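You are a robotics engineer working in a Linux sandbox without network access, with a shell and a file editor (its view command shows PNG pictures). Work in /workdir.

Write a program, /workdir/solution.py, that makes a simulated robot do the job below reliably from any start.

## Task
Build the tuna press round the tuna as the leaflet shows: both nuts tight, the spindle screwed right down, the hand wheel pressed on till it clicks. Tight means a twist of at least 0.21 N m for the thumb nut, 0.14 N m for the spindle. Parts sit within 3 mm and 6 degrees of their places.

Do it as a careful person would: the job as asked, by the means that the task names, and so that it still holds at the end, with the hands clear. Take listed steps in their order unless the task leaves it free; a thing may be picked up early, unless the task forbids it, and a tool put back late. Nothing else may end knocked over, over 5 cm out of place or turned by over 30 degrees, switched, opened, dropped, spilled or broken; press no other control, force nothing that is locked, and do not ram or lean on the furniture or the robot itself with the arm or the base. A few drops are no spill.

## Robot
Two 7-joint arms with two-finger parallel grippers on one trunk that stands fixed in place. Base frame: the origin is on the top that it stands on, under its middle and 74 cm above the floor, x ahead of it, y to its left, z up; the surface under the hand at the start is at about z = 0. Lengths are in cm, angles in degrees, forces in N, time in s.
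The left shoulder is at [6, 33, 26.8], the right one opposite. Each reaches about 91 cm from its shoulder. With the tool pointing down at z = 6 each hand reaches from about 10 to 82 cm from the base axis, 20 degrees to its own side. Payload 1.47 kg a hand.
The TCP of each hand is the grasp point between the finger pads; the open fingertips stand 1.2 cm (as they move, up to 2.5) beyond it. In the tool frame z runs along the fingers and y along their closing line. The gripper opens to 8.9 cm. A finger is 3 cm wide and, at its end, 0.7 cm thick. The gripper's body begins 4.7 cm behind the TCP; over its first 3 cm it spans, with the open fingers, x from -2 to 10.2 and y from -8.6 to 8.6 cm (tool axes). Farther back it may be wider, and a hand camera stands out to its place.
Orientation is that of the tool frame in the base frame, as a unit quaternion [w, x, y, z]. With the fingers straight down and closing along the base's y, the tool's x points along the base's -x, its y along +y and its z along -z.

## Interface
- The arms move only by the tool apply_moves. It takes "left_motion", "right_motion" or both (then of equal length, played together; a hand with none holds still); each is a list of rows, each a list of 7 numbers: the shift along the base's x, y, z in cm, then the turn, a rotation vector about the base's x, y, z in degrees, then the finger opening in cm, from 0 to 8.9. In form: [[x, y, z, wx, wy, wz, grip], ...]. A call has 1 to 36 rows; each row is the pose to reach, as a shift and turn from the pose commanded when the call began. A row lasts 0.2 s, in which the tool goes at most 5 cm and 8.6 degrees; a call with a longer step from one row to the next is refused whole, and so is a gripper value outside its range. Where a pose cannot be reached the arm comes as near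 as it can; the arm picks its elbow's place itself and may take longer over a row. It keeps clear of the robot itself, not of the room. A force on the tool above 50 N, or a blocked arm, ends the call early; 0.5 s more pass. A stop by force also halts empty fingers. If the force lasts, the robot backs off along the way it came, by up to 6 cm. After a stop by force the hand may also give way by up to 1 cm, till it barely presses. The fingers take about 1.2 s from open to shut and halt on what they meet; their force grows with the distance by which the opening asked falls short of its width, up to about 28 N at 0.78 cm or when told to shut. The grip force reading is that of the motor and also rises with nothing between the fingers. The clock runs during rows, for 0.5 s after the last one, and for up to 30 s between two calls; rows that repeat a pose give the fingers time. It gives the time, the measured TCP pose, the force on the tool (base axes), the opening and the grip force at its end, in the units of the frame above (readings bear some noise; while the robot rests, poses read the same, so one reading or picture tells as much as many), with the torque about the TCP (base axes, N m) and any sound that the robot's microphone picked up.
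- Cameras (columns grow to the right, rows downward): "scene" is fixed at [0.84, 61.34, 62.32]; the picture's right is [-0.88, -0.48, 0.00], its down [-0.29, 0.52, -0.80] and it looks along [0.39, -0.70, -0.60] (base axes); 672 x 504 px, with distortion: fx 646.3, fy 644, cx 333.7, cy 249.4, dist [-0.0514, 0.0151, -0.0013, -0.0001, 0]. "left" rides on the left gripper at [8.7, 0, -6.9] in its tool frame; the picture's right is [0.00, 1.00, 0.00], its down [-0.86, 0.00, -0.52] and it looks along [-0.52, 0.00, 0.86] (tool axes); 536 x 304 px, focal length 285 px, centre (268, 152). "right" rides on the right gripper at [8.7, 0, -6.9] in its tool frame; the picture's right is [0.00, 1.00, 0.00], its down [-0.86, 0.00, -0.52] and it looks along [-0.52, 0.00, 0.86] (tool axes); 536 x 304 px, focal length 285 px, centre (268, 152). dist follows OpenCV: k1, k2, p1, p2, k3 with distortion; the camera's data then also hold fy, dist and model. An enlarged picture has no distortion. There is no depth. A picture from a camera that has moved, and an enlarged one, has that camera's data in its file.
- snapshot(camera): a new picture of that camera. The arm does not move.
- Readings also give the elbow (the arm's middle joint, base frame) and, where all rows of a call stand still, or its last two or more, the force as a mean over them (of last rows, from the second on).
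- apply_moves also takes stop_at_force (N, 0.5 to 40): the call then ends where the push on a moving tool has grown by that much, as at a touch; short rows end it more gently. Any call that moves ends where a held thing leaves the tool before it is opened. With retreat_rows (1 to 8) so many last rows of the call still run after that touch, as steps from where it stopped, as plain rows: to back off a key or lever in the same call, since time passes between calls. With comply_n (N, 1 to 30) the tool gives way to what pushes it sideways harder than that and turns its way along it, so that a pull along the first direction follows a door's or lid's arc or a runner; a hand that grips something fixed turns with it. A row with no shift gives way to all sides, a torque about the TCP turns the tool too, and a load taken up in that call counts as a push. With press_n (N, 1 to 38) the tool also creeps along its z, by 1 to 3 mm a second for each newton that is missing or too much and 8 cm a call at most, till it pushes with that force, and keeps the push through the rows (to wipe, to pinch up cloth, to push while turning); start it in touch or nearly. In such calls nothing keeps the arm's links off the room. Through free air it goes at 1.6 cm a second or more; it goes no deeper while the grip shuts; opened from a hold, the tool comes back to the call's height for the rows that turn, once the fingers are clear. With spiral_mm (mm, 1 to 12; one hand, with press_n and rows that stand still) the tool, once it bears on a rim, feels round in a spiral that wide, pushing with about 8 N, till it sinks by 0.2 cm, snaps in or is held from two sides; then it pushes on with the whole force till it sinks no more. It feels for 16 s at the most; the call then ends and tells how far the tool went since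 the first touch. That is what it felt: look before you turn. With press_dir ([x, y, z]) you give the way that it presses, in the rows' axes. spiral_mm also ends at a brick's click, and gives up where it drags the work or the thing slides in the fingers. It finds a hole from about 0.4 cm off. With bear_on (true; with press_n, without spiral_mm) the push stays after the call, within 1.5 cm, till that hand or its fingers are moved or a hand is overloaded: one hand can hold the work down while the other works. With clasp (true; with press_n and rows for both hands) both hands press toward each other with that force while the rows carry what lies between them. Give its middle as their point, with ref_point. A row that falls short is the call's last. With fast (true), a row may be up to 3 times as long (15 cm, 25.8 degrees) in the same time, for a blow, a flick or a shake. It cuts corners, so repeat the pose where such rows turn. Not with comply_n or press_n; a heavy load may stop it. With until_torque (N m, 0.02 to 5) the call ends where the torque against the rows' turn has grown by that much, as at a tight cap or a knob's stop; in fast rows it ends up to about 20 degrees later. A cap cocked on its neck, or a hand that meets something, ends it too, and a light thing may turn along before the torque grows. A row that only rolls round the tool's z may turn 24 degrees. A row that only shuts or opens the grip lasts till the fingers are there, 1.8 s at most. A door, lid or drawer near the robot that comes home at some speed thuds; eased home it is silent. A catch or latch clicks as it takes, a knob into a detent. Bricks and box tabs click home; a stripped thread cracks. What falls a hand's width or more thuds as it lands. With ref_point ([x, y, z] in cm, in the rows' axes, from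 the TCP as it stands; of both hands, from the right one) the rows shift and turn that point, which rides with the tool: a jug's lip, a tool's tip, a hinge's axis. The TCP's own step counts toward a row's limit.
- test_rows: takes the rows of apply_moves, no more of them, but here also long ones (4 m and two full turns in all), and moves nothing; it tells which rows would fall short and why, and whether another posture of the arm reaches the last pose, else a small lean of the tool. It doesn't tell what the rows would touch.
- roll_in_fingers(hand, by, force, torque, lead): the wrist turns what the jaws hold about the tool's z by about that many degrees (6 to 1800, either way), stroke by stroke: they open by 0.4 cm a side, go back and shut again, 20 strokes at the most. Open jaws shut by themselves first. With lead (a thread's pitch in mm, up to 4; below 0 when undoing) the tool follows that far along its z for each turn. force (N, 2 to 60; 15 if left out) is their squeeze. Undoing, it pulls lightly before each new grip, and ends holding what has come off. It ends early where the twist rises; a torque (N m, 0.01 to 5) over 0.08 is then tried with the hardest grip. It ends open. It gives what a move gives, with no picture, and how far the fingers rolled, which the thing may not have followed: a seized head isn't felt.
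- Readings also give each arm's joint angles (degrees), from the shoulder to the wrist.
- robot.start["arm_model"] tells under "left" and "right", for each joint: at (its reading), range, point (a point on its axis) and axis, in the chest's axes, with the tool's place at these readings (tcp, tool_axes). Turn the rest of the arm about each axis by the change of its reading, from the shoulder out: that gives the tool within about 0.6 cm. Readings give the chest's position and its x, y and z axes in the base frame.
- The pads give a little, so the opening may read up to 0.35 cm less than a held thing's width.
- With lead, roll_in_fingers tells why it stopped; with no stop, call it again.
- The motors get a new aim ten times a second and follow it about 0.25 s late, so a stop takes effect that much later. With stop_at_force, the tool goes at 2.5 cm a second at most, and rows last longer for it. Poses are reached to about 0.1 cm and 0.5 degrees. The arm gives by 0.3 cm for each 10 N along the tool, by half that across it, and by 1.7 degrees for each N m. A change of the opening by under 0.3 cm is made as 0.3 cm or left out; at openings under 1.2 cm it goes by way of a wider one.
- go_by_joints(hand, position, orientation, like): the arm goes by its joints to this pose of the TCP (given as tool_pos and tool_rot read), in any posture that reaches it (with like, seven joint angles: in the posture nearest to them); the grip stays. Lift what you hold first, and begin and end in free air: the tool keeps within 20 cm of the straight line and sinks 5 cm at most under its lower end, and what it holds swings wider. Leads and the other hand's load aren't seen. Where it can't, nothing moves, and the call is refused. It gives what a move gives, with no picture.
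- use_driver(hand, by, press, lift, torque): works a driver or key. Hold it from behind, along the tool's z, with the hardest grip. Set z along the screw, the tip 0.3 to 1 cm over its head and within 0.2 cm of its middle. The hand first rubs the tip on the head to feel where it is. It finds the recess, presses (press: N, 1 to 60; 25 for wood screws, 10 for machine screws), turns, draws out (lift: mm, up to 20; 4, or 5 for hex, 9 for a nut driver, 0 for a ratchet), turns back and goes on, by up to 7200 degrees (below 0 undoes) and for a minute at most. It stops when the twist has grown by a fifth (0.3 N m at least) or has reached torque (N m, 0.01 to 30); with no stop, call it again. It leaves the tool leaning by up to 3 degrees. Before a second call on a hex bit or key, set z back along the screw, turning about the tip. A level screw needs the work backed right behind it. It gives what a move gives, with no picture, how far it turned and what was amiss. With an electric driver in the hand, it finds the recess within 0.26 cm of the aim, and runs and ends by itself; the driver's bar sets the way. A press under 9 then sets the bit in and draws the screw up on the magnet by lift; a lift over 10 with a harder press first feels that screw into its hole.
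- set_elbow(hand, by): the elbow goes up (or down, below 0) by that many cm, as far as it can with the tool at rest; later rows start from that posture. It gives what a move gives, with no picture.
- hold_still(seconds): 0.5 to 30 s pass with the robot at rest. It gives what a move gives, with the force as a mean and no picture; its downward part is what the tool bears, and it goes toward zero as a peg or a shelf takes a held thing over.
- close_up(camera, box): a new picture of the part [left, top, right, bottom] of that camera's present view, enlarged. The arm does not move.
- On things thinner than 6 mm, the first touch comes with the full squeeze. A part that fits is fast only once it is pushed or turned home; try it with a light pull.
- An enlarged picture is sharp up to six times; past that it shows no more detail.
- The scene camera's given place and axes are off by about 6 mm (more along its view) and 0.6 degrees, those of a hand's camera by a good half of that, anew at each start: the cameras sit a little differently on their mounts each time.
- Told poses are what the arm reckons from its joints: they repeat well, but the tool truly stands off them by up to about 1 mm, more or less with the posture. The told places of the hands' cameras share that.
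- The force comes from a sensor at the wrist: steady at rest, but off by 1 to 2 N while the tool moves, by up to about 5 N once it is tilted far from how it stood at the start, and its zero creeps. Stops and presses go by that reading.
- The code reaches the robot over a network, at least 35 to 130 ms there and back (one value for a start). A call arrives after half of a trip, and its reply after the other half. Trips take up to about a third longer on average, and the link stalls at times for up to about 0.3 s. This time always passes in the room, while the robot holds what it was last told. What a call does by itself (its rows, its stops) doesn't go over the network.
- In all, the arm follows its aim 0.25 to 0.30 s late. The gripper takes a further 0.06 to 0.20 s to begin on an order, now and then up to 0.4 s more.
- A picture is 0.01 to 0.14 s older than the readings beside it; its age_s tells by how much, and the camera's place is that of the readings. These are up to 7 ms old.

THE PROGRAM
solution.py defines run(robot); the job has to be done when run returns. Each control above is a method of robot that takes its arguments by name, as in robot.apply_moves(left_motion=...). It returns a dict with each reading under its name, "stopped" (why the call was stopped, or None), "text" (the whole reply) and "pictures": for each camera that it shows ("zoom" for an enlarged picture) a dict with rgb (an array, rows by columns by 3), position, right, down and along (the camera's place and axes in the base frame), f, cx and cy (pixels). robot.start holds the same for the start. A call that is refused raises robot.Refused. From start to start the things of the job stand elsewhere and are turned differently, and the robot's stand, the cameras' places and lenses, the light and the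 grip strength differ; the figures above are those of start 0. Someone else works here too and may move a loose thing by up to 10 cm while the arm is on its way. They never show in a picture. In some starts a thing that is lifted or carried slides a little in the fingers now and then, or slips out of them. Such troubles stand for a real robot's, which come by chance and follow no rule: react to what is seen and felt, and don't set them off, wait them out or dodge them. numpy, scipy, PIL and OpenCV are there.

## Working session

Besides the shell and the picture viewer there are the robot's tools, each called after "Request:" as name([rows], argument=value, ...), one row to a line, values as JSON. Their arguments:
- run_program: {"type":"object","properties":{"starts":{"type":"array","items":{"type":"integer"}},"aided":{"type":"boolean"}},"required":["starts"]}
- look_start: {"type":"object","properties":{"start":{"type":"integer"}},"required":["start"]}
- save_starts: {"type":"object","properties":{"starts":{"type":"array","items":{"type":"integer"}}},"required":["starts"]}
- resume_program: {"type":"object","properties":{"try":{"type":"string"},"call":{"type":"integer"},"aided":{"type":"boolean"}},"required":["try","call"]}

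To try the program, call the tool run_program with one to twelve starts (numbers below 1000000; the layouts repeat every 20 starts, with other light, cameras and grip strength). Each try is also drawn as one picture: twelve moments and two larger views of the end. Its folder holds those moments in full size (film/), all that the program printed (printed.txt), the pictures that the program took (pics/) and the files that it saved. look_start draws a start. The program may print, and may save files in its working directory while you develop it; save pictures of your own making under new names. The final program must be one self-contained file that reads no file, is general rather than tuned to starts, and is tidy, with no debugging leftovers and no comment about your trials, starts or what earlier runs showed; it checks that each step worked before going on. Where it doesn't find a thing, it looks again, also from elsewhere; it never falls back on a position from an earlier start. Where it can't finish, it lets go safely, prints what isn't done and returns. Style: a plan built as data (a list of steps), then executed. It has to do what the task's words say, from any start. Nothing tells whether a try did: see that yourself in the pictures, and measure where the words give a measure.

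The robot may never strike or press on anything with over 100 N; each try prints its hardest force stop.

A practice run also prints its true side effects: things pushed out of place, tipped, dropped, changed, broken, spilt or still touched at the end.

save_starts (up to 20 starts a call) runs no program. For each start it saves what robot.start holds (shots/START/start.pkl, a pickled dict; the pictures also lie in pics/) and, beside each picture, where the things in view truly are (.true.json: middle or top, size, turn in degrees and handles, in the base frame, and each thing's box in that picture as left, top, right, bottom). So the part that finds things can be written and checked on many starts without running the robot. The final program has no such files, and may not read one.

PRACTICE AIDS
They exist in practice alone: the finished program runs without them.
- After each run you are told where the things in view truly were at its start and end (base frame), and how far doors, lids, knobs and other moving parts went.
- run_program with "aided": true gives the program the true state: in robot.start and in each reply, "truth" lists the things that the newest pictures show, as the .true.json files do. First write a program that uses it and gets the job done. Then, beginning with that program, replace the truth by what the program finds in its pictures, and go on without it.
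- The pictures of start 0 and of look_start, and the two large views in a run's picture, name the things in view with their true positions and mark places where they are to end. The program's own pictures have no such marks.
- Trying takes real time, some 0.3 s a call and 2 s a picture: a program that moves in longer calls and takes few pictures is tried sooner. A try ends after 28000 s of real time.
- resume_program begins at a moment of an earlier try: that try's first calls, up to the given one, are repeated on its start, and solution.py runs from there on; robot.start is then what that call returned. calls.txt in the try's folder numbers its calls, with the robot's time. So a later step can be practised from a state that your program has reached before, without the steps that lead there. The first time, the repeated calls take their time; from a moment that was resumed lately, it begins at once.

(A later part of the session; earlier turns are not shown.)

```bash
cd /workdir; cat > /tmp/a.py <<'E'
import pickle, json, numpy as np
s=pickle.load(open('shots/0/start.pkl','rb'))
for k,v in s.items():
    if k=='pictures':
        for c,p in v.items(): print(c,{a:(b if a!='rgb' else b.shape) for a,b in p.items()})
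    else: print(k,repr(v)[:3000])
names=None
for i in range(20):
    t=json.load(open(f'shots/{i}/pics/000_scene.true.json'))['things']
    s=pickle.load(open(f'shots/{i}/start.pkl','rb'))
    print('---',i, s['left_tool_pos'], s['right_tool_pos'], s['pictures']['scene']['position'], s.get('chest position'))
    for x in t: print('  ',x['name'],x['centre'],x['size'],x['yaw'],x['tilt'],x['foot_top_z'])
E
python3 /tmp/a.py
```

```text
stopped None
text 'time_s: 0.0\nleft_tool_pos: [32.0, 2.58, 37.04]\nleft_tool_rot: [0.001, -0.001, 1.0, -0.001]\nleft_ft_force: [0.0, 0.0, 0.0]\nleft_wrist_torque: [0.0, 0.0, 0.0]\nleft_opening: 8.88\nleft_finger_force: 0.0\nleft_joint angles: [30.1, -15.4, 16.3, 108.8, 4.3, 85.9, -134.4]\nleft_elbow: [2.69, 33.21, 56.39]\nright_tool_pos: [43.93, -44.0, 27.6]\nright_tool_rot: [0.0, -0.001, 1.0, 0.0]\nright_ft_force: [0.0, 0.0, 0.0]\nright_wrist_torque: [0.0, 0.0, 0.0]\nright_opening: 8.88\nright_finger_force: 0.1\nright_joint angles: [-69.0, -23.9, 45.2, 124.9, 17.5, 73.2, 148.4]\nright_elbow: [6.51, -23.7, 55.09]\nchest position: [-0.01, 0.0, 26.78]\nchest axes: [[1.0, 0.0004, 0.0], [-0.0004, 1.0, 0.0], [0.0, 0.0, 1.0]]'
time_s 0.0
left_tool_pos [32.0, 2.58, 37.04]
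left_tool_rot [0.001, -0.001, 1.0, -0.001]
left_ft_force [0.0, 0.0, 0.0]
left_wrist_torque [0.0, 0.0, 0.0]
left_opening 8.88
left_finger_force 0.0
left_joint angles [30.1, -15.4, 16.3, 108.8, 4.3, 85.9, -134.4]
left_elbow [2.69, 33.21, 56.39]
right_tool_pos [43.93, -44.0, 27.6]
right_tool_rot [0.0, -0.001, 1.0, 0.0]
right_ft_force [0.0, 0.0, 0.0]
right_wrist_torque [0.0, 0.0, 0.0]
right_opening 8.88
right_finger_force 0.1
right_joint angles [-69.0, -23.9, 45.2, 124.9, 17.5, 73.2, 148.4]
right_elbow [6.51, -23.7, 55.09]
chest position [-0.01, 0.0, 26.78]
chest axes [[1.0, 0.0004, 0.0], [-0.0004, 1.0, 0.0], [0.0, 0.0, 1.0]]
scene {'position': array([ 0.84, 61.34, 62.32]), 'right': array([-0.877 , -0.4805,  0.    ]), 'down': array([-0.2874,  0.5246, -0.8014]), 'along': array([ 0.3851, -0.7028, -0.5981]), 'f': 646.3, 'cx': 333.7, 'cy': 249.4, 'fy': 644.0, 'dist': array([-0.0514,  0.0151, -0.0013, -0.0001,  0.    ]), 'model': 'radial', 'age_s': 0.085, 'rgb': (504, 672, 3)}
right {'position': array([ 35.2 , -44.  ,  34.56]), 'right': array([-5.e-04,  1.e+00,  2.e-04]), 'down': array([8.562e-01, 3.000e-04, 5.168e-01]), 'along': array([ 5.168e-01,  4.000e-04, -8.562e-01]), 'f': 284.6, 'cx': 268.0, 'cy': 152.0, 'age_s': 0.096, 'rgb': (304, 536, 3)}
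left {'position': array([23.33,  2.56, 43.91]), 'right': array([-0.0019,  1.    , -0.0011]), 'down': array([0.8556, 0.0022, 0.5176]), 'along': array([ 5.176e-01,  1.000e-04, -8.556e-01]), 'f': 284.6, 'cx': 268.0, 'cy': 152.0, 'age_s': 0.095, 'rgb': (304, 536, 3)}
arm_model {'left': {'at': [30.07, -15.38, 16.31, 108.8, 4.28, 85.92, -134.36], 'range': [[-175.0, 175.0], [-116.0, 118.0], [-175.0, 175.0], [-3.0, 181.0], [-175.0, 175.0], [-95.0, 178.0], [-175.0, 175.0]], 'point': [[6.0, 33.0, 0.0], [6.0, 33.0, 0.0], [-0.73, 36.89, 28.25], [2.74, 33.18, 29.59], [26.64, 8.01, 34.91], [26.64, 8.01, 34.91], [31.97, 2.58, 25.22]], 'axis': [[0.0, 0.0, -1.0], [0.5011, 0.8654, 0.0], [0.2295, -0.1329, -0.9642], [0.7153, 0.6948, 0.0745], [-0.6988, 0.7119, 0.0698], [0.7136, 0.7005, 0.0], [-0.001, 0.001, 1.0]], 'slides': [False, False, False, False, False, False, False], 'tcp': [31.99, 2.56, 10.24], 'tool_axes': [[-1.0, -0.0019, -0.001], [-0.0019, 1.0, -0.001], [0.001, -0.001, -1.0]]}, 'right': {'at': [-69.04, -23.88, 45.24, 124.86, 17.48, 73.23, 148.41], 'range': [[-175.0, 175.0], [-116.0, 118.0], [-175.0, 175.0], [-3.0, 181.0], [-175.0, 175.0], [-95.0, 178.0], [-175.0, 175.0]], 'point': [[6.0, -33.0, 0.0], [6.0, -33.0, 0.0], [1.76, -21.92, 26.79], [6.45, -23.75, 28.29], [37.43, -40.04, 25.48], [37.43, -40.04, 25.48], [43.9, -44.01, 15.78]], 'axis': [[0.0, 0.0, 1.0], [0.9338, 0.3577, 0.0], [-0.1448, 0.3781, 0.9144], [0.4252, 0.8582, -0.2875], [0.8159, -0.5009, -0.2887], [0.5233, 0.8522, 0.0001], [-0.0001, 0.0002, -1.0]], 'slides': [False, False, False, False, False, False, False], 'tcp': [43.9, -44.01, 0.8], 'tool_axes': [[-1.0, -0.0007, 0.0001], [-0.0007, 1.0, 0.0002], [-0.0001, 0.0002, -1.0]]}}
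--- 0 [32.0, 2.58, 37.04] [43.93, -44.0, 27.6] [ 0.84 61.34 62.32] [-0.01, 0.0, 26.78]
   drip dish [35.0, 12.0, 2.2] [10.4, 10.4, 2.0] -90.0 0 [1.2, 3.2]
   drain block [34.0, 24.0, 2.3] [5.3, 5.3, 2.1] -90.0 0 [1.2, 3.3]
   cake of tuna [44.6, 15.1, 2.7] [5.0, 5.0, 3.0] -93.0 0 [1.2, 4.2]
   perforated sleeve [45.7, 7.0, 4.4] [6.1, 6.1, 6.4] 149.0 0 [1.2, 7.6]
   plunger [26.8, -23.9, 2.9] [5.3, 5.3, 3.4] 10.0 0 [1.2, 4.6]
   bridge bar [47.5, -33.5, 3.3] [19.0, 3.2, 1.8] -90.0 0 [2.4, 4.2]
   spacer tube [40.0, -33.0, 5.9] [2.0, 1.9, 9.3] -90.0 0 [1.2, 10.5]
   spacer tube [40.0, -39.0, 5.9] [2.0, 1.9, 9.3] -90.0 0 [1.2, 10.5]
   thumb nut [29.4, -32.8, 2.0] [3.0, 3.0, 1.5] 16.0 0 [1.2, 2.7]
   thumb nut [35.4, -43.1, 2.0] [3.0, 3.0, 1.5] 175.0 0 [1.2, 2.7]
   spindle [41.7, -19.7, 2.7] [3.0, 3.0, 4.8] 133.0 90 [1.2, 4.2]
   hand wheel [43.7, -6.9, 2.1] [5.8, 5.8, 1.7] 89.0 0 [1.2, 2.9]
   press plinth [31.0, -8.0, 8.5] [21.0, 13.0, 14.6] -90.0 0 [1.2, 15.8]
   press parts board [36.0, -8.0, 1.4] [80.0, 30.0, 2.8] -90.0 0 [0.0, 2.8]
   tuna press leaflet [62.3, -11.3, 13.3] [42.0, 19.3, 26.5] -90.0 0 [0.0, 26.5]
--- 1 [38.89, 4.84, 31.37] [36.44, -28.54, 34.56] [ 11.73 -13.48 105.43] [-0.0, -0.0, 26.79]
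   drip dish [35.0, 12.0, 2.2] [10.4, 10.4, 2.0] -90.0 0 [1.2, 3.2]
   drain block [35.7, 22.2, 2.3] [5.3, 5.3, 2.1] 6.0 0 [1.2, 3.3]
   cake of tuna [47.3, 9.1, 2.7] [5.0, 5.0, 3.0] -54.0 0 [1.2, 4.2]
   perforated sleeve [52.3, 21.0, 4.1] [6.1, 6.1, 6.4] -81.0 23 [-0.2, 8.4]
   plunger [27.5, -26.9, 2.9] [5.3, 5.3, 3.4] -18.0 0 [1.2, 4.6]
   bridge bar [47.5, -33.5, 3.3] [19.0, 3.2, 1.8] -90.0 0 [2.4, 4.2]
   spacer tube [40.0, -33.0, 5.9] [2.0, 1.9, 9.3] -90.0 0 [1.2, 10.5]
   spacer tube [40.0, -39.0, 5.9] [2.0, 1.9, 9.3] -90.0 0 [1.2, 10.5]
   thumb nut [26.3, -34.9, 2.0] [3.0, 3.0, 1.5] 137.0 0 [1.2, 2.7]
   thumb nut [25.9, -41.0, 2.0] [3.0, 3.0, 1.5] -52.0 0 [1.2, 2.7]
   spindle [40.0, -25.0, 3.6] [3.0, 3.0, 4.8] -90.0 0 [1.2, 6.0]
   hand wheel [45.3, -16.9, 2.1] [5.8, 5.8, 1.7] -58.0 0 [1.2, 2.9]
   press plinth [31.0, -8.0, 8.5] [21.0, 13.0, 14.6] -90.0 0 [1.2, 15.8]
   press parts board [36.0, -8.0, 1.4] [80.0, 30.0, 2.8] -90.0 0 [0.0, 2.8]
   tuna press leaflet [62.4, -11.1, 13.3] [42.0, 19.3, 26.5] -90.0 0 [0.0, 26.5]
--- 2 [37.82, 10.22, 34.69] [35.83, -16.0, 35.54] [-5.0000e-02  1.0736e+02  5.0510e+01] [-0.02, -0.0, 26.79]
   drip dish [35.0, 17.0, 2.2] [10.4, 10.4, 2.0] -90.0 0 [1.2, 3.2]
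   drain block [34.0, 29.0, 2.3] [5.3, 5.3, 2.1] -90.0 0 [1.2, 3.3]
   cake of tuna [47.4, 17.5, 2.7] [5.0, 5.0, 3.0] 35.0 0 [1.2, 4.2]
   perforated sleeve [52.8, 27.2, 4.0] [6.1, 6.1, 6.4] -48.0 18 [-0.4, 8.4]
   plunger [35.7, -41.6, 2.9] [5.3, 5.3, 3.4] 78.0 0 [1.2, 4.6]
   bridge bar [47.5, -28.5, 3.3] [19.0, 3.2, 1.8] -90.0 0 [2.4, 4.2]
   spacer tube [40.0, -28.0, 5.9] [2.0, 1.9, 9.3] -90.0 0 [1.2, 10.5]
   spacer tube [40.0, -34.0, 5.9] [2.0, 1.9, 9.3] -90.0 0 [1.2, 10.5]
   thumb nut [22.6, -22.1, 2.0] [3.0, 3.0, 1.5] 134.0 0 [1.2, 2.7]
   thumb nut [35.3, -31.7, 2.0] [3.0, 3.0, 1.5] -169.0 0 [1.2, 2.7]
   spindle [38.5, -17.2, 2.7] [3.0, 3.0, 4.8] 160.0 90 [1.2, 4.2]
   hand wheel [44.4, -9.9, 2.1] [5.8, 5.8, 1.7] 28.0 0 [1.2, 2.9]
   press plinth [31.0, -3.0, 8.5] [21.0, 13.0, 14.6] -90.0 0 [1.2, 15.8]
   press parts board [36.0, -3.0, 1.4] [80.0, 30.0, 2.8] -90.0 0 [0.0, 2.8]
   tuna press leaflet [63.0, -3.0, 13.3] [42.0, 19.3, 26.5] -90.0 0 [0.0, 26.5]
--- 3 [38.22, 8.56, 31.4] [34.12, -19.19, 36.23] [  1.07  -0.28 106.3 ] [-0.01, 0.0, 26.79]
   drip dish [29.3, 15.9, 2.2] [10.4, 10.4, 2.0] 6.0 0 [1.2, 3.2]
   drain block [33.9, 29.3, 2.3] [5.3, 5.3, 2.1] -156.0 0 [1.2, 3.3]
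   cake of tuna [41.0, 16.0, 2.7] [5.0, 5.0, 3.0] -90.0 0 [1.2, 4.2]
   perforated sleeve [47.4, 29.6, 4.1] [6.1, 6.1, 6.4] 171.0 22 [-0.2, 8.3]
   plunger [27.2, -39.5, 2.9] [5.3, 5.3, 3.4] -133.0 0 [1.2, 4.6]
   bridge bar [42.5, -28.5, 3.3] [19.0, 3.2, 1.8] -90.0 0 [2.4, 4.2]
   spacer tube [35.0, -28.0, 5.9] [2.0, 1.9, 9.3] -90.0 0 [1.2, 10.5]
   spacer tube [35.0, -34.0, 5.9] [2.0, 1.9, 9.3] -90.0 0 [1.2, 10.5]
   thumb nut [23.9, -29.8, 2.0] [3.0, 3.0, 1.5] -170.0 0 [1.2, 2.7]
   thumb nut [18.7, -32.3, 2.0] [3.0, 3.0, 1.5] -89.0 0 [1.2, 2.7]
   spindle [36.4, -16.6, 2.7] [3.0, 3.0, 4.8] 133.0 90 [1.0, 4.4]
   hand wheel [44.2, -10.3, 2.1] [5.8, 5.8, 1.7] 0.0 0 [1.2, 2.9]
   tuna press leaflet [58.0, -3.0, 13.3] [42.0, 19.3, 26.5] -90.0 0 [0.0, 26.5]
   press plinth [26.0, -3.0, 8.5] [21.0, 13.0, 14.6] -90.0 0 [1.2, 15.8]
   press parts board [31.0, -3.0, 1.4] [80.0, 30.0, 2.8] -90.0 0 [0.0, 2.8]
--- 4 [42.46, 18.39, 28.71] [42.75, -17.66, 28.7] [-9.37  0.91 78.4 ] [-0.0, -0.01, 26.81]
   drip dish [30.0, 22.0, 2.2] [10.4, 10.4, 2.0] -90.0 0 [1.2, 3.2]
   drain block [29.0, 34.0, 2.3] [5.3, 5.3, 2.1] -90.0 0 [1.2, 3.3]
   cake of tuna [39.8, 19.0, 2.7] [5.0, 5.0, 3.0] -176.0 0 [1.2, 4.2]
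   perforated sleeve [42.8, 35.5, 4.4] [6.1, 6.1, 6.4] 40.0 0 [1.2, 7.6]
   plunger [27.7, -22.0, 2.9] [5.3, 5.3, 3.4] 99.0 0 [1.2, 4.6]
   bridge bar [42.5, -23.5, 3.3] [19.0, 3.2, 1.8] -90.0 0 [2.4, 4.2]
   spacer tube [35.0, -23.0, 5.9] [2.0, 1.9, 9.3] -90.0 0 [1.2, 10.5]
   spacer tube [35.0, -29.0, 5.9] [2.0, 1.9, 9.3] -90.0 0 [1.2, 10.5]
   thumb nut [17.3, -17.8, 2.0] [3.0, 3.0, 1.5] -68.0 0 [1.2, 2.7]
   thumb nut [23.4, -28.1, 2.0] [3.0, 3.0, 1.5] 95.0 0 [1.2, 2.7]
   spindle [26.4, -15.3, 2.7] [3.0, 3.0, 4.8] -125.0 90 [1.2, 4.2]
   hand wheel [39.2, -1.6, 2.1] [5.8, 5.8, 1.7] -107.0 0 [1.2, 2.9]
   tuna press leaflet [57.8, 0.1, 13.3] [42.0, 19.3, 26.5] -91.0 0 [0.0, 26.5]
   press parts board [31.0, 2.0, 1.4] [80.0, 30.0, 2.8] -90.0 0 [0.0, 2.8]
   press plinth [26.0, 2.0, 8.5] [21.0, 13.0, 14.6] -90.0 0 [1.2, 15.8]
--- 5 [35.67, 16.22, 32.97] [34.07, -19.1, 35.59] [-11.29  36.52  89.74] [-0.0, -0.02, 26.81]
   drip dish [30.0, 22.0, 2.2] [10.4, 10.4, 2.0] -90.0 0 [1.2, 3.2]
   drain block [29.3, 31.2, 2.3] [5.3, 5.3, 2.1] 88.0 0 [1.2, 3.3]
   cake of tuna [40.8, 17.7, 2.7] [5.0, 5.0, 3.0] -170.0 0 [1.2, 4.2]
   perforated sleeve [41.3, 26.1, 4.4] [6.1, 6.1, 6.4] 9.0 0 [1.2, 7.6]
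   plunger [20.4, -27.6, 2.9] [5.3, 5.3, 3.4] -170.0 0 [1.2, 4.6]
   bridge bar [42.5, -23.5, 3.3] [19.0, 3.2, 1.8] -90.0 0 [2.4, 4.2]
   spacer tube [35.0, -23.0, 5.9] [2.0, 1.9, 9.3] -90.0 0 [1.2, 10.5]
   spacer tube [35.0, -29.0, 5.9] [2.0, 1.9, 9.3] -90.0 0 [1.2, 10.5]
   thumb nut [19.3, -20.8, 2.0] [3.0, 3.0, 1.5] 70.0 0 [1.2, 2.7]
   thumb nut [30.5, -30.7, 2.0] [3.0, 3.0, 1.5] 70.0 0 [1.2, 2.7]
   spindle [35.0, -15.0, 3.6] [3.0, 3.0, 4.8] -90.0 0 [1.2, 6.0]
   hand wheel [40.6, 4.1, 2.1] [5.8, 5.8, 1.7] 135.0 0 [1.2, 2.9]
   press plinth [26.0, 2.0, 8.5] [21.0, 13.0, 14.6] -90.0 0 [1.2, 15.8]
   press parts board [31.0, 2.0, 1.4] [80.0, 30.0, 2.8] -90.0 0 [0.0, 2.8]
   tuna press leaflet [57.9, 1.3, 13.3] [42.0, 19.3, 26.5] -91.0 0 [0.0, 26.5]
--- 6 [38.45, 7.52, 31.83] [38.08, -26.2, 28.67] [ -2.95 -22.59 101.64] [0.0, -0.0, 26.8]
   drip dish [28.8, 17.6, 2.2] [10.4, 10.4, 2.0] -18.0 0 [1.2, 3.2]
   drain block [37.8, 30.8, 2.3] [5.3, 5.3, 2.1] -105.0 0 [1.2, 3.3]
   cake of tuna [44.0, 19.0, 2.7] [5.0, 5.0, 3.0] 73.0 0 [1.2, 4.2]
   perforated sleeve [47.9, 31.2, 3.9] [6.1, 6.1, 6.4] 82.0 17 [-0.1, 8.0]
   plunger [17.4, -20.9, 2.9] [5.3, 5.3, 3.4] -112.0 0 [1.2, 4.6]
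   bridge bar [42.5, -28.5, 3.3] [19.0, 3.2, 1.8] -90.0 0 [2.4, 4.2]
   spacer tube [35.0, -28.0, 5.9] [2.0, 1.9, 9.3] -90.0 0 [1.2, 10.5]
   spacer tube [35.0, -34.0, 5.9] [2.0, 1.9, 9.3] -90.0 0 [1.2, 10.5]
   thumb nut [23.6, -28.0, 2.0] [3.0, 3.0, 1.5] 19.0 0 [1.2, 2.7]
   thumb nut [24.4, -37.8, 2.0] [3.0, 3.0, 1.5] -166.0 0 [1.2, 2.7]
   spindle [36.6, -23.2, 2.7] [3.0, 3.0, 4.8] 24.0 90 [1.2, 4.2]
   hand wheel [40.9, 2.6, 2.1] [5.8, 5.8, 1.7] 84.0 0 [1.2, 2.9]
   tuna press leaflet [58.2, -3.1, 13.3] [42.0, 19.3, 26.5] -90.0 0 [0.0, 26.5]
   press plinth [26.0, -3.0, 8.5] [21.0, 13.0, 14.6] -90.0 0 [1.2, 15.8]
   press parts board [31.0, -3.0, 1.4] [80.0, 30.0, 2.8] -90.0 0 [0.0, 2.8]
--- 7 [38.63, 6.47, 28.12] [35.78, -29.25, 33.32] [  2.66 -24.77 103.51] [-0.01, 0.0, 26.79]
   drip dish [35.0, 12.0, 2.2] [10.4, 10.4, 2.0] -90.0 0 [1.2, 3.2]
   drain block [47.1, 0.2, 2.3] [5.3, 5.3, 2.1] -95.0 0 [1.2, 3.3]
   cake of tuna [47.1, 8.9, 2.7] [5.0, 5.0, 3.0] 144.0 0 [1.2, 4.2]
   perforated sleeve [53.0, 20.1, 3.9] [6.1, 6.1, 6.4] 12.0 17 [-0.2, 8.1]
   plunger [42.6, -47.7, 2.9] [5.3, 5.3, 3.4] -3.0 0 [1.2, 4.6]
   bridge bar [47.5, -33.5, 3.3] [19.0, 3.2, 1.8] -90.0 0 [2.4, 4.2]
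   spacer tube [40.0, -33.0, 5.9] [2.0, 1.9, 9.3] -90.0 0 [1.2, 10.5]
   spacer tube [40.0, -39.0, 5.9] [2.0, 1.9, 9.3] -90.0 0 [1.2, 10.5]
   thumb nut [32.6, -37.4, 2.0] [3.0, 3.0, 1.5] 171.0 0 [1.2, 2.7]
   thumb nut [24.8, -39.4, 2.0] [3.0, 3.0, 1.5] -57.0 0 [1.2, 2.7]
   spindle [35.4, -28.4, 2.7] [3.0, 3.0, 4.8] -174.0 90 [1.2, 4.2]
   hand wheel [45.2, -17.7, 2.1] [5.8, 5.8, 1.7] 176.0 0 [1.2, 2.9]
   press plinth [31.0, -8.0, 8.5] [21.0, 13.0, 14.6] -90.0 0 [1.2, 15.8]
   press parts board [36.0, -8.0, 1.4] [80.0, 30.0, 2.8] -90.0 0 [0.0, 2.8]
   tuna press leaflet [62.6, -6.9, 13.3] [42.0, 19.3, 26.5] -90.0 0 [0.0, 26.5]
--- 8 [31.68, 4.71, 37.05] [35.65, -29.48, 36.94] [-0.96 68.61 51.34] [-0.0, 0.01, 26.81]
   drip dish [33.2, 10.9, 2.2] [10.4, 10.4, 2.0] -88.0 0 [1.2, 3.2]
   drain block [54.1, 25.2, 1.1] [5.3, 5.3, 2.1] -28.0 0 [0.0, 2.1]
   cake of tuna [48.5, 13.0, 2.7] [5.0, 5.0, 3.0] 90.0 0 [1.2, 4.2]
   perforated sleeve [45.0, 22.0, 4.4] [6.1, 6.1, 6.4] -90.0 0 [1.2, 7.6]
   bridge bar [47.5, -33.5, 3.3] [19.0, 3.2, 1.8] -90.0 0 [2.4, 4.2]
   spacer tube [40.0, -33.0, 5.9] [2.0, 1.9, 9.3] -90.0 0 [1.2, 10.5]
   spacer tube [40.0, -39.0, 5.9] [2.0, 1.9, 9.3] -90.0 0 [1.2, 10.5]
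   thumb nut [35.3, -38.0, 2.0] [3.0, 3.0, 1.5] -118.0 0 [1.2, 2.7]
   thumb nut [36.6, -43.8, 2.0] [3.0, 3.0, 1.5] -73.0 0 [1.2, 2.7]
   spindle [40.0, -25.0, 3.6] [3.0, 3.0, 4.8] -90.0 0 [1.2, 6.0]
   hand wheel [44.6, -5.4, 2.1] [5.8, 5.8, 1.7] -25.0 0 [1.2, 2.9]
   press plinth [31.0, -8.0, 8.5] [21.0, 13.0, 14.6] -90.0 0 [1.2, 15.8]
   press parts board [36.0, -8.0, 1.4] [80.0, 30.0, 2.8] -90.0 0 [0.0, 2.8]
   tuna press leaflet [63.0, -8.0, 13.3] [42.0, 19.3, 26.5] -90.0 0 [0.0, 26.5]
--- 9 [38.63, 6.48, 33.37] [48.56, -39.09, 27.07] [ 9.77 66.78 64.95] [-0.01, 0.0, 26.78]
   drip dish [33.6, 11.7, 2.2] [10.4, 10.4, 2.0] -76.0 0 [1.2, 3.2]
   drain block [37.7, 24.9, 2.3] [5.3, 5.3, 2.1] -59.0 0 [1.2, 3.3]
   cake of tuna [47.5, 7.7, 2.7] [5.0, 5.0, 3.0] 154.0 0 [1.2, 4.2]
   perforated sleeve [47.3, 25.5, 4.4] [6.1, 6.1, 6.4] -77.0 0 [1.2, 7.6]
   plunger [30.1, -32.4, 2.9] [5.3, 5.3, 3.4] 81.0 0 [1.2, 4.6]
   bridge bar [47.5, -33.5, 3.3] [19.0, 3.2, 1.8] -90.0 0 [2.4, 4.2]
   spacer tube [40.0, -33.0, 5.9] [2.0, 1.9, 9.3] -90.0 0 [1.2, 10.5]
   spacer tube [40.0, -39.0, 5.9] [2.0, 1.9, 9.3] -90.0 0 [1.2, 10.5]
   thumb nut [23.7, -37.9, 2.0] [3.0, 3.0, 1.5] 146.0 0 [1.2, 2.7]
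   thumb nut [24.4, -45.4, 2.0] [3.0, 3.0, 1.5] -36.0 0 [1.2, 2.7]
   spindle [40.6, -22.3, 2.7] [3.0, 3.0, 4.8] -42.0 90 [1.2, 4.2]
   hand wheel [47.3, -15.6, 2.1] [5.8, 5.8, 1.7] -47.0 0 [1.2, 2.9]
   press plinth [31.0, -8.0, 8.5] [21.0, 13.0, 14.6] -90.0 0 [1.2, 15.8]
   press parts board [36.0, -8.0, 1.4] [80.0, 30.0, 2.8] -90.0 0 [0.0, 2.8]
   tuna press leaflet [63.0, -8.0, 13.3] [42.0, 19.3, 26.5] -90.0 0 [0.0, 26.5]
--- 10 [37.4, 11.32, 32.95] [41.25, -27.31, 28.57] [ -4.61   1.18 102.82] [-0.01, 0.0, 26.79]
   drip dish [35.0, 17.0, 2.2] [10.4, 10.4, 2.0] -90.0 0 [1.2, 3.2]
   drain block [34.0, 29.0, 2.3] [5.3, 5.3, 2.1] -90.0 0 [1.2, 3.3]
   cake of tuna [45.5, 11.5, 2.7] [5.0, 5.0, 3.0] 92.0 0 [1.2, 4.2]
   perforated sleeve [49.9, 28.7, 4.4] [6.1, 6.1, 6.4] 155.0 0 [1.2, 7.6]
   plunger [23.4, -20.2, 2.9] [5.3, 5.3, 3.4] 154.0 0 [1.2, 4.6]
   bridge bar [47.5, -28.5, 3.3] [19.0, 3.2, 1.8] -90.0 0 [2.4, 4.2]
   spacer tube [40.0, -28.0, 5.9] [2.0, 1.9, 9.3] -90.0 0 [1.2, 10.5]
   spacer tube [40.0, -34.0, 5.9] [2.0, 1.9, 9.3] -90.0 0 [1.2, 10.5]
   thumb nut [34.8, -26.0, 2.0] [3.0, 3.0, 1.5] 140.0 0 [1.2, 2.7]
   thumb nut [25.7, -31.1, 2.0] [3.0, 3.0, 1.5] 90.0 0 [1.2, 2.7]
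   spindle [44.4, -20.4, 2.7] [3.0, 3.0, 4.8] 21.0 90 [0.7, 4.7]
   hand wheel [47.4, 0.0, 2.1] [5.8, 5.8, 1.7] 101.0 0 [1.2, 2.9]
   press plinth [31.0, -3.0, 8.5] [21.0, 13.0, 14.6] -90.0 0 [1.2, 15.8]
   press parts board [36.0, -3.0, 1.4] [80.0, 30.0, 2.8] -90.0 0 [0.0, 2.8]
   tuna press leaflet [63.0, -3.0, 13.3] [42.0, 19.3, 26.5] -90.0 0 [0.0, 26.5]
--- 11 [37.88, 10.02, 34.03] [33.6, -20.19, 36.91] [12.29 68.93 65.09] [0.01, 0.0, 26.8]
   drip dish [34.8, 23.5, 2.2] [10.4, 10.4, 2.0] 86.0 0 [1.2, 3.2]
   drain block [54.0, 22.9, 1.1] [5.3, 5.3, 2.1] -174.0 0 [0.0, 2.1]
   cake of tuna [48.5, 12.1, 2.7] [5.0, 5.0, 3.0] 116.0 0 [1.2, 4.2]
   perforated sleeve [45.0, 27.0, 4.4] [6.1, 6.1, 6.4] -90.0 0 [1.2, 7.6]
   plunger [25.6, -19.1, 2.9] [5.3, 5.3, 3.4] 35.0 0 [1.2, 4.6]
   bridge bar [47.5, -28.5, 3.3] [19.0, 3.2, 1.8] -90.0 0 [2.4, 4.2]
   spacer tube [40.0, -28.0, 5.9] [2.0, 1.9, 9.3] -90.0 0 [1.2, 10.5]
   spacer tube [40.0, -34.0, 5.9] [2.0, 1.9, 9.3] -90.0 0 [1.2, 10.5]
   thumb nut [29.8, -26.0, 2.0] [3.0, 3.0, 1.5] -170.0 0 [1.2, 2.7]
   thumb nut [24.9, -38.9, 2.0] [3.0, 3.0, 1.5] -136.0 0 [1.2, 2.7]
   spindle [34.6, -19.0, 2.7] [3.0, 3.0, 4.8] 90.0 90 [1.2, 4.2]
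   hand wheel [46.2, -9.4, 2.1] [5.8, 5.8, 1.7] -125.0 0 [1.2, 2.9]
   press plinth [31.0, -3.0, 8.5] [21.0, 13.0, 14.6] -90.0 0 [1.2, 15.8]
   press parts board [36.0, -3.0, 1.4] [80.0, 30.0, 2.8] -90.0 0 [0.0, 2.8]
   tuna press leaflet [63.0, -3.0, 13.3] [42.0, 19.3, 26.5] -90.0 0 [0.0, 26.5]
--- 12 [36.15, 15.08, 36.35] [44.11, -14.03, 27.1] [-9.11 -0.61 78.61] [0.01, 0.0, 26.83]
   drip dish [30.0, 22.0, 2.2] [10.4, 10.4, 2.0] -90.0 0 [1.2, 3.2]
   drain block [49.8, 30.7, 1.1] [5.3, 5.3, 2.1] -55.0 0 [0.0, 2.1]
   cake of tuna [41.8, 23.9, 2.7] [5.0, 5.0, 3.0] 11.0 0 [1.2, 4.2]
   perforated sleeve [39.6, 36.2, 4.4] [6.1, 6.1, 6.4] 170.0 0 [1.2, 7.6]
   plunger [18.4, -33.1, 2.9] [5.3, 5.3, 3.4] 170.0 0 [1.2, 4.6]
   bridge bar [42.5, -23.5, 3.3] [19.0, 3.2, 1.8] -90.0 0 [2.4, 4.2]
   spacer tube [35.0, -23.0, 5.9] [2.0, 1.9, 9.3] -90.0 0 [1.2, 10.5]
   spacer tube [35.0, -29.0, 5.9] [2.0, 1.9, 9.3] -90.0 0 [1.2, 10.5]
   thumb nut [26.4, -28.9, 2.0] [3.0, 3.0, 1.5] 125.0 0 [1.2, 2.7]
   thumb nut [29.7, -34.0, 2.0] [3.0, 3.0, 1.5] 178.0 0 [1.2, 2.7]
   spindle [33.4, -18.6, 2.7] [3.0, 3.0, 4.8] -171.0 90 [1.2, 4.2]
   hand wheel [37.4, 0.9, 2.1] [5.8, 5.8, 1.7] -173.0 0 [1.2, 2.9]
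   tuna press leaflet [58.0, 2.0, 13.3] [42.0, 19.3, 26.5] -90.0 0 [0.0, 26.5]
   press parts board [31.0, 2.0, 1.4] [80.0, 30.0, 2.8] -90.0 0 [0.0, 2.8]
   press plinth [26.0, 2.0, 8.5] [21.0, 13.0, 14.6] -90.0 0 [1.2, 15.8]
--- 13 [34.52, 18.5, 34.53] [36.44, -14.24, 34.19] [  7.33   5.97 103.88] [0.0, -0.0, 26.81]
   drip dish [30.0, 22.0, 2.2] [10.4, 10.4, 2.0] -90.0 0 [1.2, 3.2]
   drain block [30.4, 33.0, 2.3] [5.3, 5.3, 2.1] -148.0 0 [1.2, 3.3]
   cake of tuna [42.9, 16.4, 2.7] [5.0, 5.0, 3.0] 88.0 0 [1.2, 4.2]
   perforated sleeve [49.4, 29.1, 3.2] [6.1, 6.1, 6.4] 140.0 0 [0.0, 6.4]
   plunger [20.1, -15.4, 2.9] [5.3, 5.3, 3.4] -83.0 0 [1.2, 4.6]
   bridge bar [42.5, -23.5, 3.3] [19.0, 3.2, 1.8] -90.0 0 [2.4, 4.2]
   spacer tube [35.0, -23.0, 5.9] [2.0, 1.9, 9.3] -90.0 0 [1.2, 10.5]
   spacer tube [35.0, -29.0, 5.9] [2.0, 1.9, 9.3] -90.0 0 [1.2, 10.5]
   thumb nut [24.0, -23.8, 2.0] [3.0, 3.0, 1.5] -55.0 0 [1.2, 2.7]
   thumb nut [25.4, -29.0, 2.0] [3.0, 3.0, 1.5] -172.0 0 [1.2, 2.7]
   spindle [30.8, -13.0, 2.7] [3.0, 3.0, 4.8] -48.0 90 [1.2, 4.2]
   hand wheel [41.9, 8.2, 2.1] [5.8, 5.8, 1.7] -83.0 0 [1.2, 2.9]
   press plinth [26.0, 2.0, 8.5] [21.0, 13.0, 14.6] -90.0 0 [1.2, 15.8]
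   tuna press leaflet [58.0, 2.0, 13.3] [42.0, 19.3, 26.5] -90.0 0 [0.0, 26.5]
   press parts board [31.0, 2.0, 1.4] [80.0, 30.0, 2.8] -90.0 0 [0.0, 2.8]
--- 14 [41.77, 19.89, 27.0] [40.48, -22.4, 30.56] [ -4.35  16.19 101.94] [-0.0, 0.0, 26.8]
   drip dish [30.0, 22.0, 2.2] [10.4, 10.4, 2.0] -90.0 0 [1.2, 3.2]
   drain block [29.0, 34.0, 2.3] [5.3, 5.3, 2.1] -90.0 0 [1.2, 3.3]
   cake of tuna [42.8, 24.1, 2.7] [5.0, 5.0, 3.0] -50.0 0 [1.2, 4.2]
   perforated sleeve [45.9, 34.2, 4.4] [6.1, 6.1, 6.4] 21.0 0 [1.2, 7.6]
   plunger [19.4, -24.8, 2.9] [5.3, 5.3, 3.4] 176.0 0 [1.2, 4.6]
   bridge bar [42.5, -23.5, 3.3] [19.0, 3.2, 1.8] -90.0 0 [2.4, 4.2]
   spacer tube [35.0, -23.0, 5.9] [2.0, 1.9, 9.3] -90.0 0 [1.2, 10.5]
   spacer tube [35.0, -29.0, 5.9] [2.0, 1.9, 9.3] -90.0 0 [1.2, 10.5]
   thumb nut [29.3, -26.1, 2.0] [3.0, 3.0, 1.5] -10.0 0 [1.2, 2.7]
   thumb nut [28.9, -40.9, 0.8] [3.0, 3.0, 1.5] 75.0 180 [0.0, 1.5]
   spindle [33.0, -18.5, 2.7] [3.0, 3.0, 4.8] 92.0 90 [1.2, 4.2]
   hand wheel [41.3, -4.0, 2.1] [5.8, 5.8, 1.7] -131.0 0 [1.2, 2.9]
   tuna press leaflet [58.2, -0.5, 13.3] [42.0, 19.3, 26.5] -90.0 0 [0.0, 26.5]
   press parts board [31.0, 2.0, 1.4] [80.0, 30.0, 2.8] -90.0 0 [0.0, 2.8]
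   press plinth [26.0, 2.0, 8.5] [21.0, 13.0, 14.6] -90.0 0 [1.2, 15.8]
--- 15 [36.75, 13.53, 31.08] [35.54, -16.36, 34.33] [-17.12  -9.86 135.64] [0.01, 0.01, 26.8]
   drip dish [30.0, 22.0, 2.2] [10.4, 10.4, 2.0] -90.0 0 [1.2, 3.2]
   drain block [33.5, 36.7, 2.3] [5.3, 5.3, 2.1] 115.0 0 [1.2, 3.3]
   cake of tuna [41.2, 17.2, 2.7] [5.0, 5.0, 3.0] -143.0 0 [1.2, 4.2]
   perforated sleeve [44.8, 35.4, 4.4] [6.1, 6.1, 6.4] -3.0 0 [1.2, 7.6]
   plunger [18.2, -30.0, 2.9] [5.3, 5.3, 3.4] 24.0 0 [1.2, 4.6]
   bridge bar [42.5, -23.5, 3.3] [19.0, 3.2, 1.8] -90.0 0 [2.4, 4.2]
   spacer tube [35.0, -23.0, 5.9] [2.0, 1.9, 9.3] -90.0 0 [1.2, 10.5]
   spacer tube [35.0, -29.0, 5.9] [2.0, 1.9, 9.3] -90.0 0 [1.2, 10.5]
   thumb nut [27.0, -24.0, 2.0] [3.0, 3.0, 1.5] -90.0 0 [1.2, 2.7]
   thumb nut [29.4, -31.0, 2.0] [3.0, 3.0, 1.5] 169.0 0 [1.2, 2.7]
   spindle [32.1, -17.3, 2.7] [3.0, 3.0, 4.8] -46.0 90 [1.2, 4.2]
   hand wheel [39.5, 7.3, 2.1] [5.8, 5.8, 1.7] -2.0 0 [1.2, 2.9]
   tuna press leaflet [57.9, 3.7, 13.3] [42.0, 19.3, 26.5] -89.0 0 [0.0, 26.5]
   press plinth [26.0, 2.0, 8.5] [21.0, 13.0, 14.6] -90.0 0 [1.2, 15.8]
   press parts board [31.0, 2.0, 1.4] [80.0, 30.0, 2.8] -90.0 0 [0.0, 2.8]
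--- 16 [36.82, 13.32, 33.38] [35.25, -17.06, 33.7] [-1.5  72.77 54.66] [-0.0, 0.0, 26.8]
   drip dish [35.0, 17.0, 2.2] [10.4, 10.4, 2.0] -90.0 0 [1.2, 3.2]
   drain block [36.5, 31.8, 2.3] [5.3, 5.3, 2.1] 34.0 0 [1.2, 3.3]
   cake of tuna [48.2, 14.9, 2.7] [5.0, 5.0, 3.0] -157.0 0 [1.2, 4.2]
   perforated sleeve [45.7, 29.3, 4.4] [6.1, 6.1, 6.4] 22.0 0 [1.2, 7.6]
   plunger [33.7, -23.7, 2.9] [5.3, 5.3, 3.4] 52.0 0 [1.2, 4.6]
   bridge bar [47.5, -28.5, 3.3] [19.0, 3.2, 1.8] -90.0 0 [2.4, 4.2]
   spacer tube [40.0, -28.0, 5.9] [2.0, 1.9, 9.3] -90.0 0 [1.2, 10.5]
   spacer tube [40.0, -34.0, 5.9] [2.0, 1.9, 9.3] -90.0 0 [1.2, 10.5]
   thumb nut [26.3, -26.8, 2.0] [3.0, 3.0, 1.5] -81.0 0 [1.2, 2.7]
   thumb nut [30.1, -39.8, 2.0] [3.0, 3.0, 1.5] 88.0 0 [1.2, 2.7]
   spindle [42.5, -14.9, 2.7] [3.0, 3.0, 4.8] 93.0 90 [1.2, 4.2]
   hand wheel [46.8, -6.0, 2.1] [5.8, 5.8, 1.7] -76.0 0 [1.2, 2.9]
   press plinth [31.0, -3.0, 8.5] [21.0, 13.0, 14.6] -90.0 0 [1.2, 15.8]
   press parts board [36.0, -3.0, 1.4] [80.0, 30.0, 2.8] -90.0 0 [0.0, 2.8]
   tuna press leaflet [63.0, -3.0, 13.3] [42.0, 19.3, 26.5] -90.0 0 [0.0, 26.5]
--- 17 [46.29, -1.17, 28.99] [35.77, -39.68, 32.46] [-5.12 22.34 89.51] [0.01, -0.01, 26.8]
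   drip dish [35.0, 7.0, 2.2] [10.4, 10.4, 2.0] -90.0 0 [1.2, 3.2]
   drain block [54.7, 15.5, 1.1] [5.3, 5.3, 2.1] -135.0 0 [0.0, 2.1]
   cake of tuna [48.3, 2.8, 2.7] [5.0, 5.0, 3.0] 44.0 0 [1.2, 4.2]
   perforated sleeve [37.5, 20.4, 4.4] [6.1, 6.1, 6.4] -102.0 0 [1.2, 7.6]
   plunger [24.5, -46.9, 2.9] [5.3, 5.3, 3.4] 9.0 0 [1.2, 4.6]
   bridge bar [47.5, -38.5, 3.3] [19.0, 3.2, 1.8] -90.0 0 [2.4, 4.2]
   spacer tube [40.0, -38.0, 5.9] [2.0, 1.9, 9.3] -90.0 0 [1.2, 10.5]
   spacer tube [40.0, -44.0, 5.9] [2.0, 1.9, 9.3] -90.0 0 [1.2, 10.5]
   thumb nut [34.8, -40.0, 2.0] [3.0, 3.0, 1.5] 100.0 0 [1.2, 2.7]
   thumb nut [36.2, -52.0, 2.0] [3.0, 3.0, 1.5] 2.0 0 [1.2, 2.7]
   spindle [40.5, -26.8, 2.7] [3.0, 3.0, 4.8] -176.0 90 [1.2, 4.2]
   hand wheel [46.3, -6.6, 2.1] [5.8, 5.8, 1.7] -175.0 0 [1.2, 2.9]
   tuna press leaflet [63.0, -13.0, 13.3] [42.0, 19.3, 26.5] -90.0 0 [0.0, 26.5]
   press plinth [31.0, -13.0, 8.5] [21.0, 13.0, 14.6] -90.0 0 [1.2, 15.8]
   press parts board [36.0, -13.0, 1.4] [80.0, 30.0, 2.8] -90.0 0 [0.0, 2.8]
--- 18 [38.59, 6.64, 32.26] [38.65, -25.38, 29.79] [  1.23   2.41 101.43] [-0.01, -0.0, 26.8]
   drip dish [35.1, 13.6, 2.2] [10.4, 10.4, 2.0] -93.0 0 [1.2, 3.2]
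   drain block [34.0, 24.0, 2.3] [5.3, 5.3, 2.1] -90.0 0 [1.2, 3.3]
   cake of tuna [48.4, 12.1, 2.7] [5.0, 5.0, 3.0] -89.0 0 [1.2, 4.2]
   perforated sleeve [48.3, 19.9, 4.4] [6.1, 6.1, 6.4] 8.0 0 [1.2, 7.6]
   plunger [23.2, -28.2, 2.9] [5.3, 5.3, 3.4] 44.0 0 [1.2, 4.6]
   bridge bar [47.5, -33.5, 3.3] [19.0, 3.2, 1.8] -90.0 0 [2.4, 4.2]
   spacer tube [40.0, -33.0, 5.9] [2.0, 1.9, 9.3] -90.0 0 [1.2, 10.5]
   spacer tube [40.0, -39.0, 5.9] [2.0, 1.9, 9.3] -90.0 0 [1.2, 10.5]
   thumb nut [36.1, -33.5, 2.0] [3.0, 3.0, 1.5] -98.0 0 [1.2, 2.7]
   thumb nut [29.8, -44.9, 2.0] [3.0, 3.0, 1.5] 99.0 0 [1.2, 2.7]
   spindle [41.1, -18.8, 2.7] [3.0, 3.0, 4.8] -153.0 90 [1.2, 4.2]
   hand wheel [45.3, -5.2, 2.1] [5.8, 5.8, 1.7] 71.0 0 [1.2, 2.9]
   press plinth [31.0, -8.0, 8.5] [21.0, 13.0, 14.6] -90.0 0 [1.2, 15.8]
   press parts board [36.0, -8.0, 1.4] [80.0, 30.0, 2.8] -90.0 0 [0.0, 2.8]
   tuna press leaflet [62.7, -8.9, 13.3] [42.0, 19.3, 26.5] -91.0 0 [0.0, 26.5]
--- 19 [37.45, 11.41, 29.7] [36.76, -28.1, 35.38] [ -8.38 -16.24 100.68] [0.0, 0.01, 26.79]
   drip dish [30.0, 17.0, 2.2] [10.4, 10.4, 2.0] -90.0 0 [1.2, 3.2]
   drain block [29.0, 29.0, 2.3] [5.3, 5.3, 2.1] -90.0 0 [1.2, 3.3]
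   cake of tuna [41.7, 11.4, 2.7] [5.0, 5.0, 3.0] 104.0 0 [1.2, 4.2]
   perforated sleeve [39.8, 29.4, 4.4] [6.1, 6.1, 6.4] 31.0 0 [1.2, 7.6]
   plunger [17.6, -24.1, 2.9] [5.3, 5.3, 3.4] 151.0 0 [1.2, 4.6]
   bridge bar [42.5, -28.5, 3.3] [19.0, 3.2, 1.8] -90.0 0 [2.4, 4.2]
   spacer tube [35.0, -28.0, 5.9] [2.0, 1.9, 9.3] -90.0 0 [1.2, 10.5]
   spacer tube [35.0, -34.0, 5.9] [2.0, 1.9, 9.3] -90.0 0 [1.2, 10.5]
   thumb nut [23.7, -32.9, 2.0] [3.0, 3.0, 1.5] -12.0 0 [1.2, 2.7]
   thumb nut [25.7, -40.7, 2.0] [3.0, 3.0, 1.5] -149.0 0 [1.2, 2.7]
   spindle [34.2, -23.7, 2.7] [3.0, 3.0, 4.8] 86.0 90 [1.2, 4.2]
   hand wheel [40.3, 1.7, 2.1] [5.8, 5.8, 1.7] 149.0 0 [1.2, 2.9]
   tuna press leaflet [57.3, 0.3, 13.3] [42.0, 19.3, 26.5] -90.0 0 [0.0, 26.5]
   press plinth [26.0, -3.0, 8.5] [21.0, 13.0, 14.6] -90.0 0 [1.2, 15.8]
   press parts board [31.0, -3.0, 1.4] [80.0, 30.0, 2.8] -90.0 0 [0.0, 2.8]
```

```bash
cd /workdir; cat > /tmp/m.py <<'E'
from PIL import Image
for part in range(2):
    W=Image.new('RGB',(672*3,504*4))
    for j in range(10):
        i=part*10+j
        W.paste(Image.open(f'shots/{i}/pics/000_scene.png'),((j%3)*672,(j//3)*504))
    W.save(f'/tmp/m{part}.png')
E
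python3 /tmp/m.py
```

```text
(no output)
```

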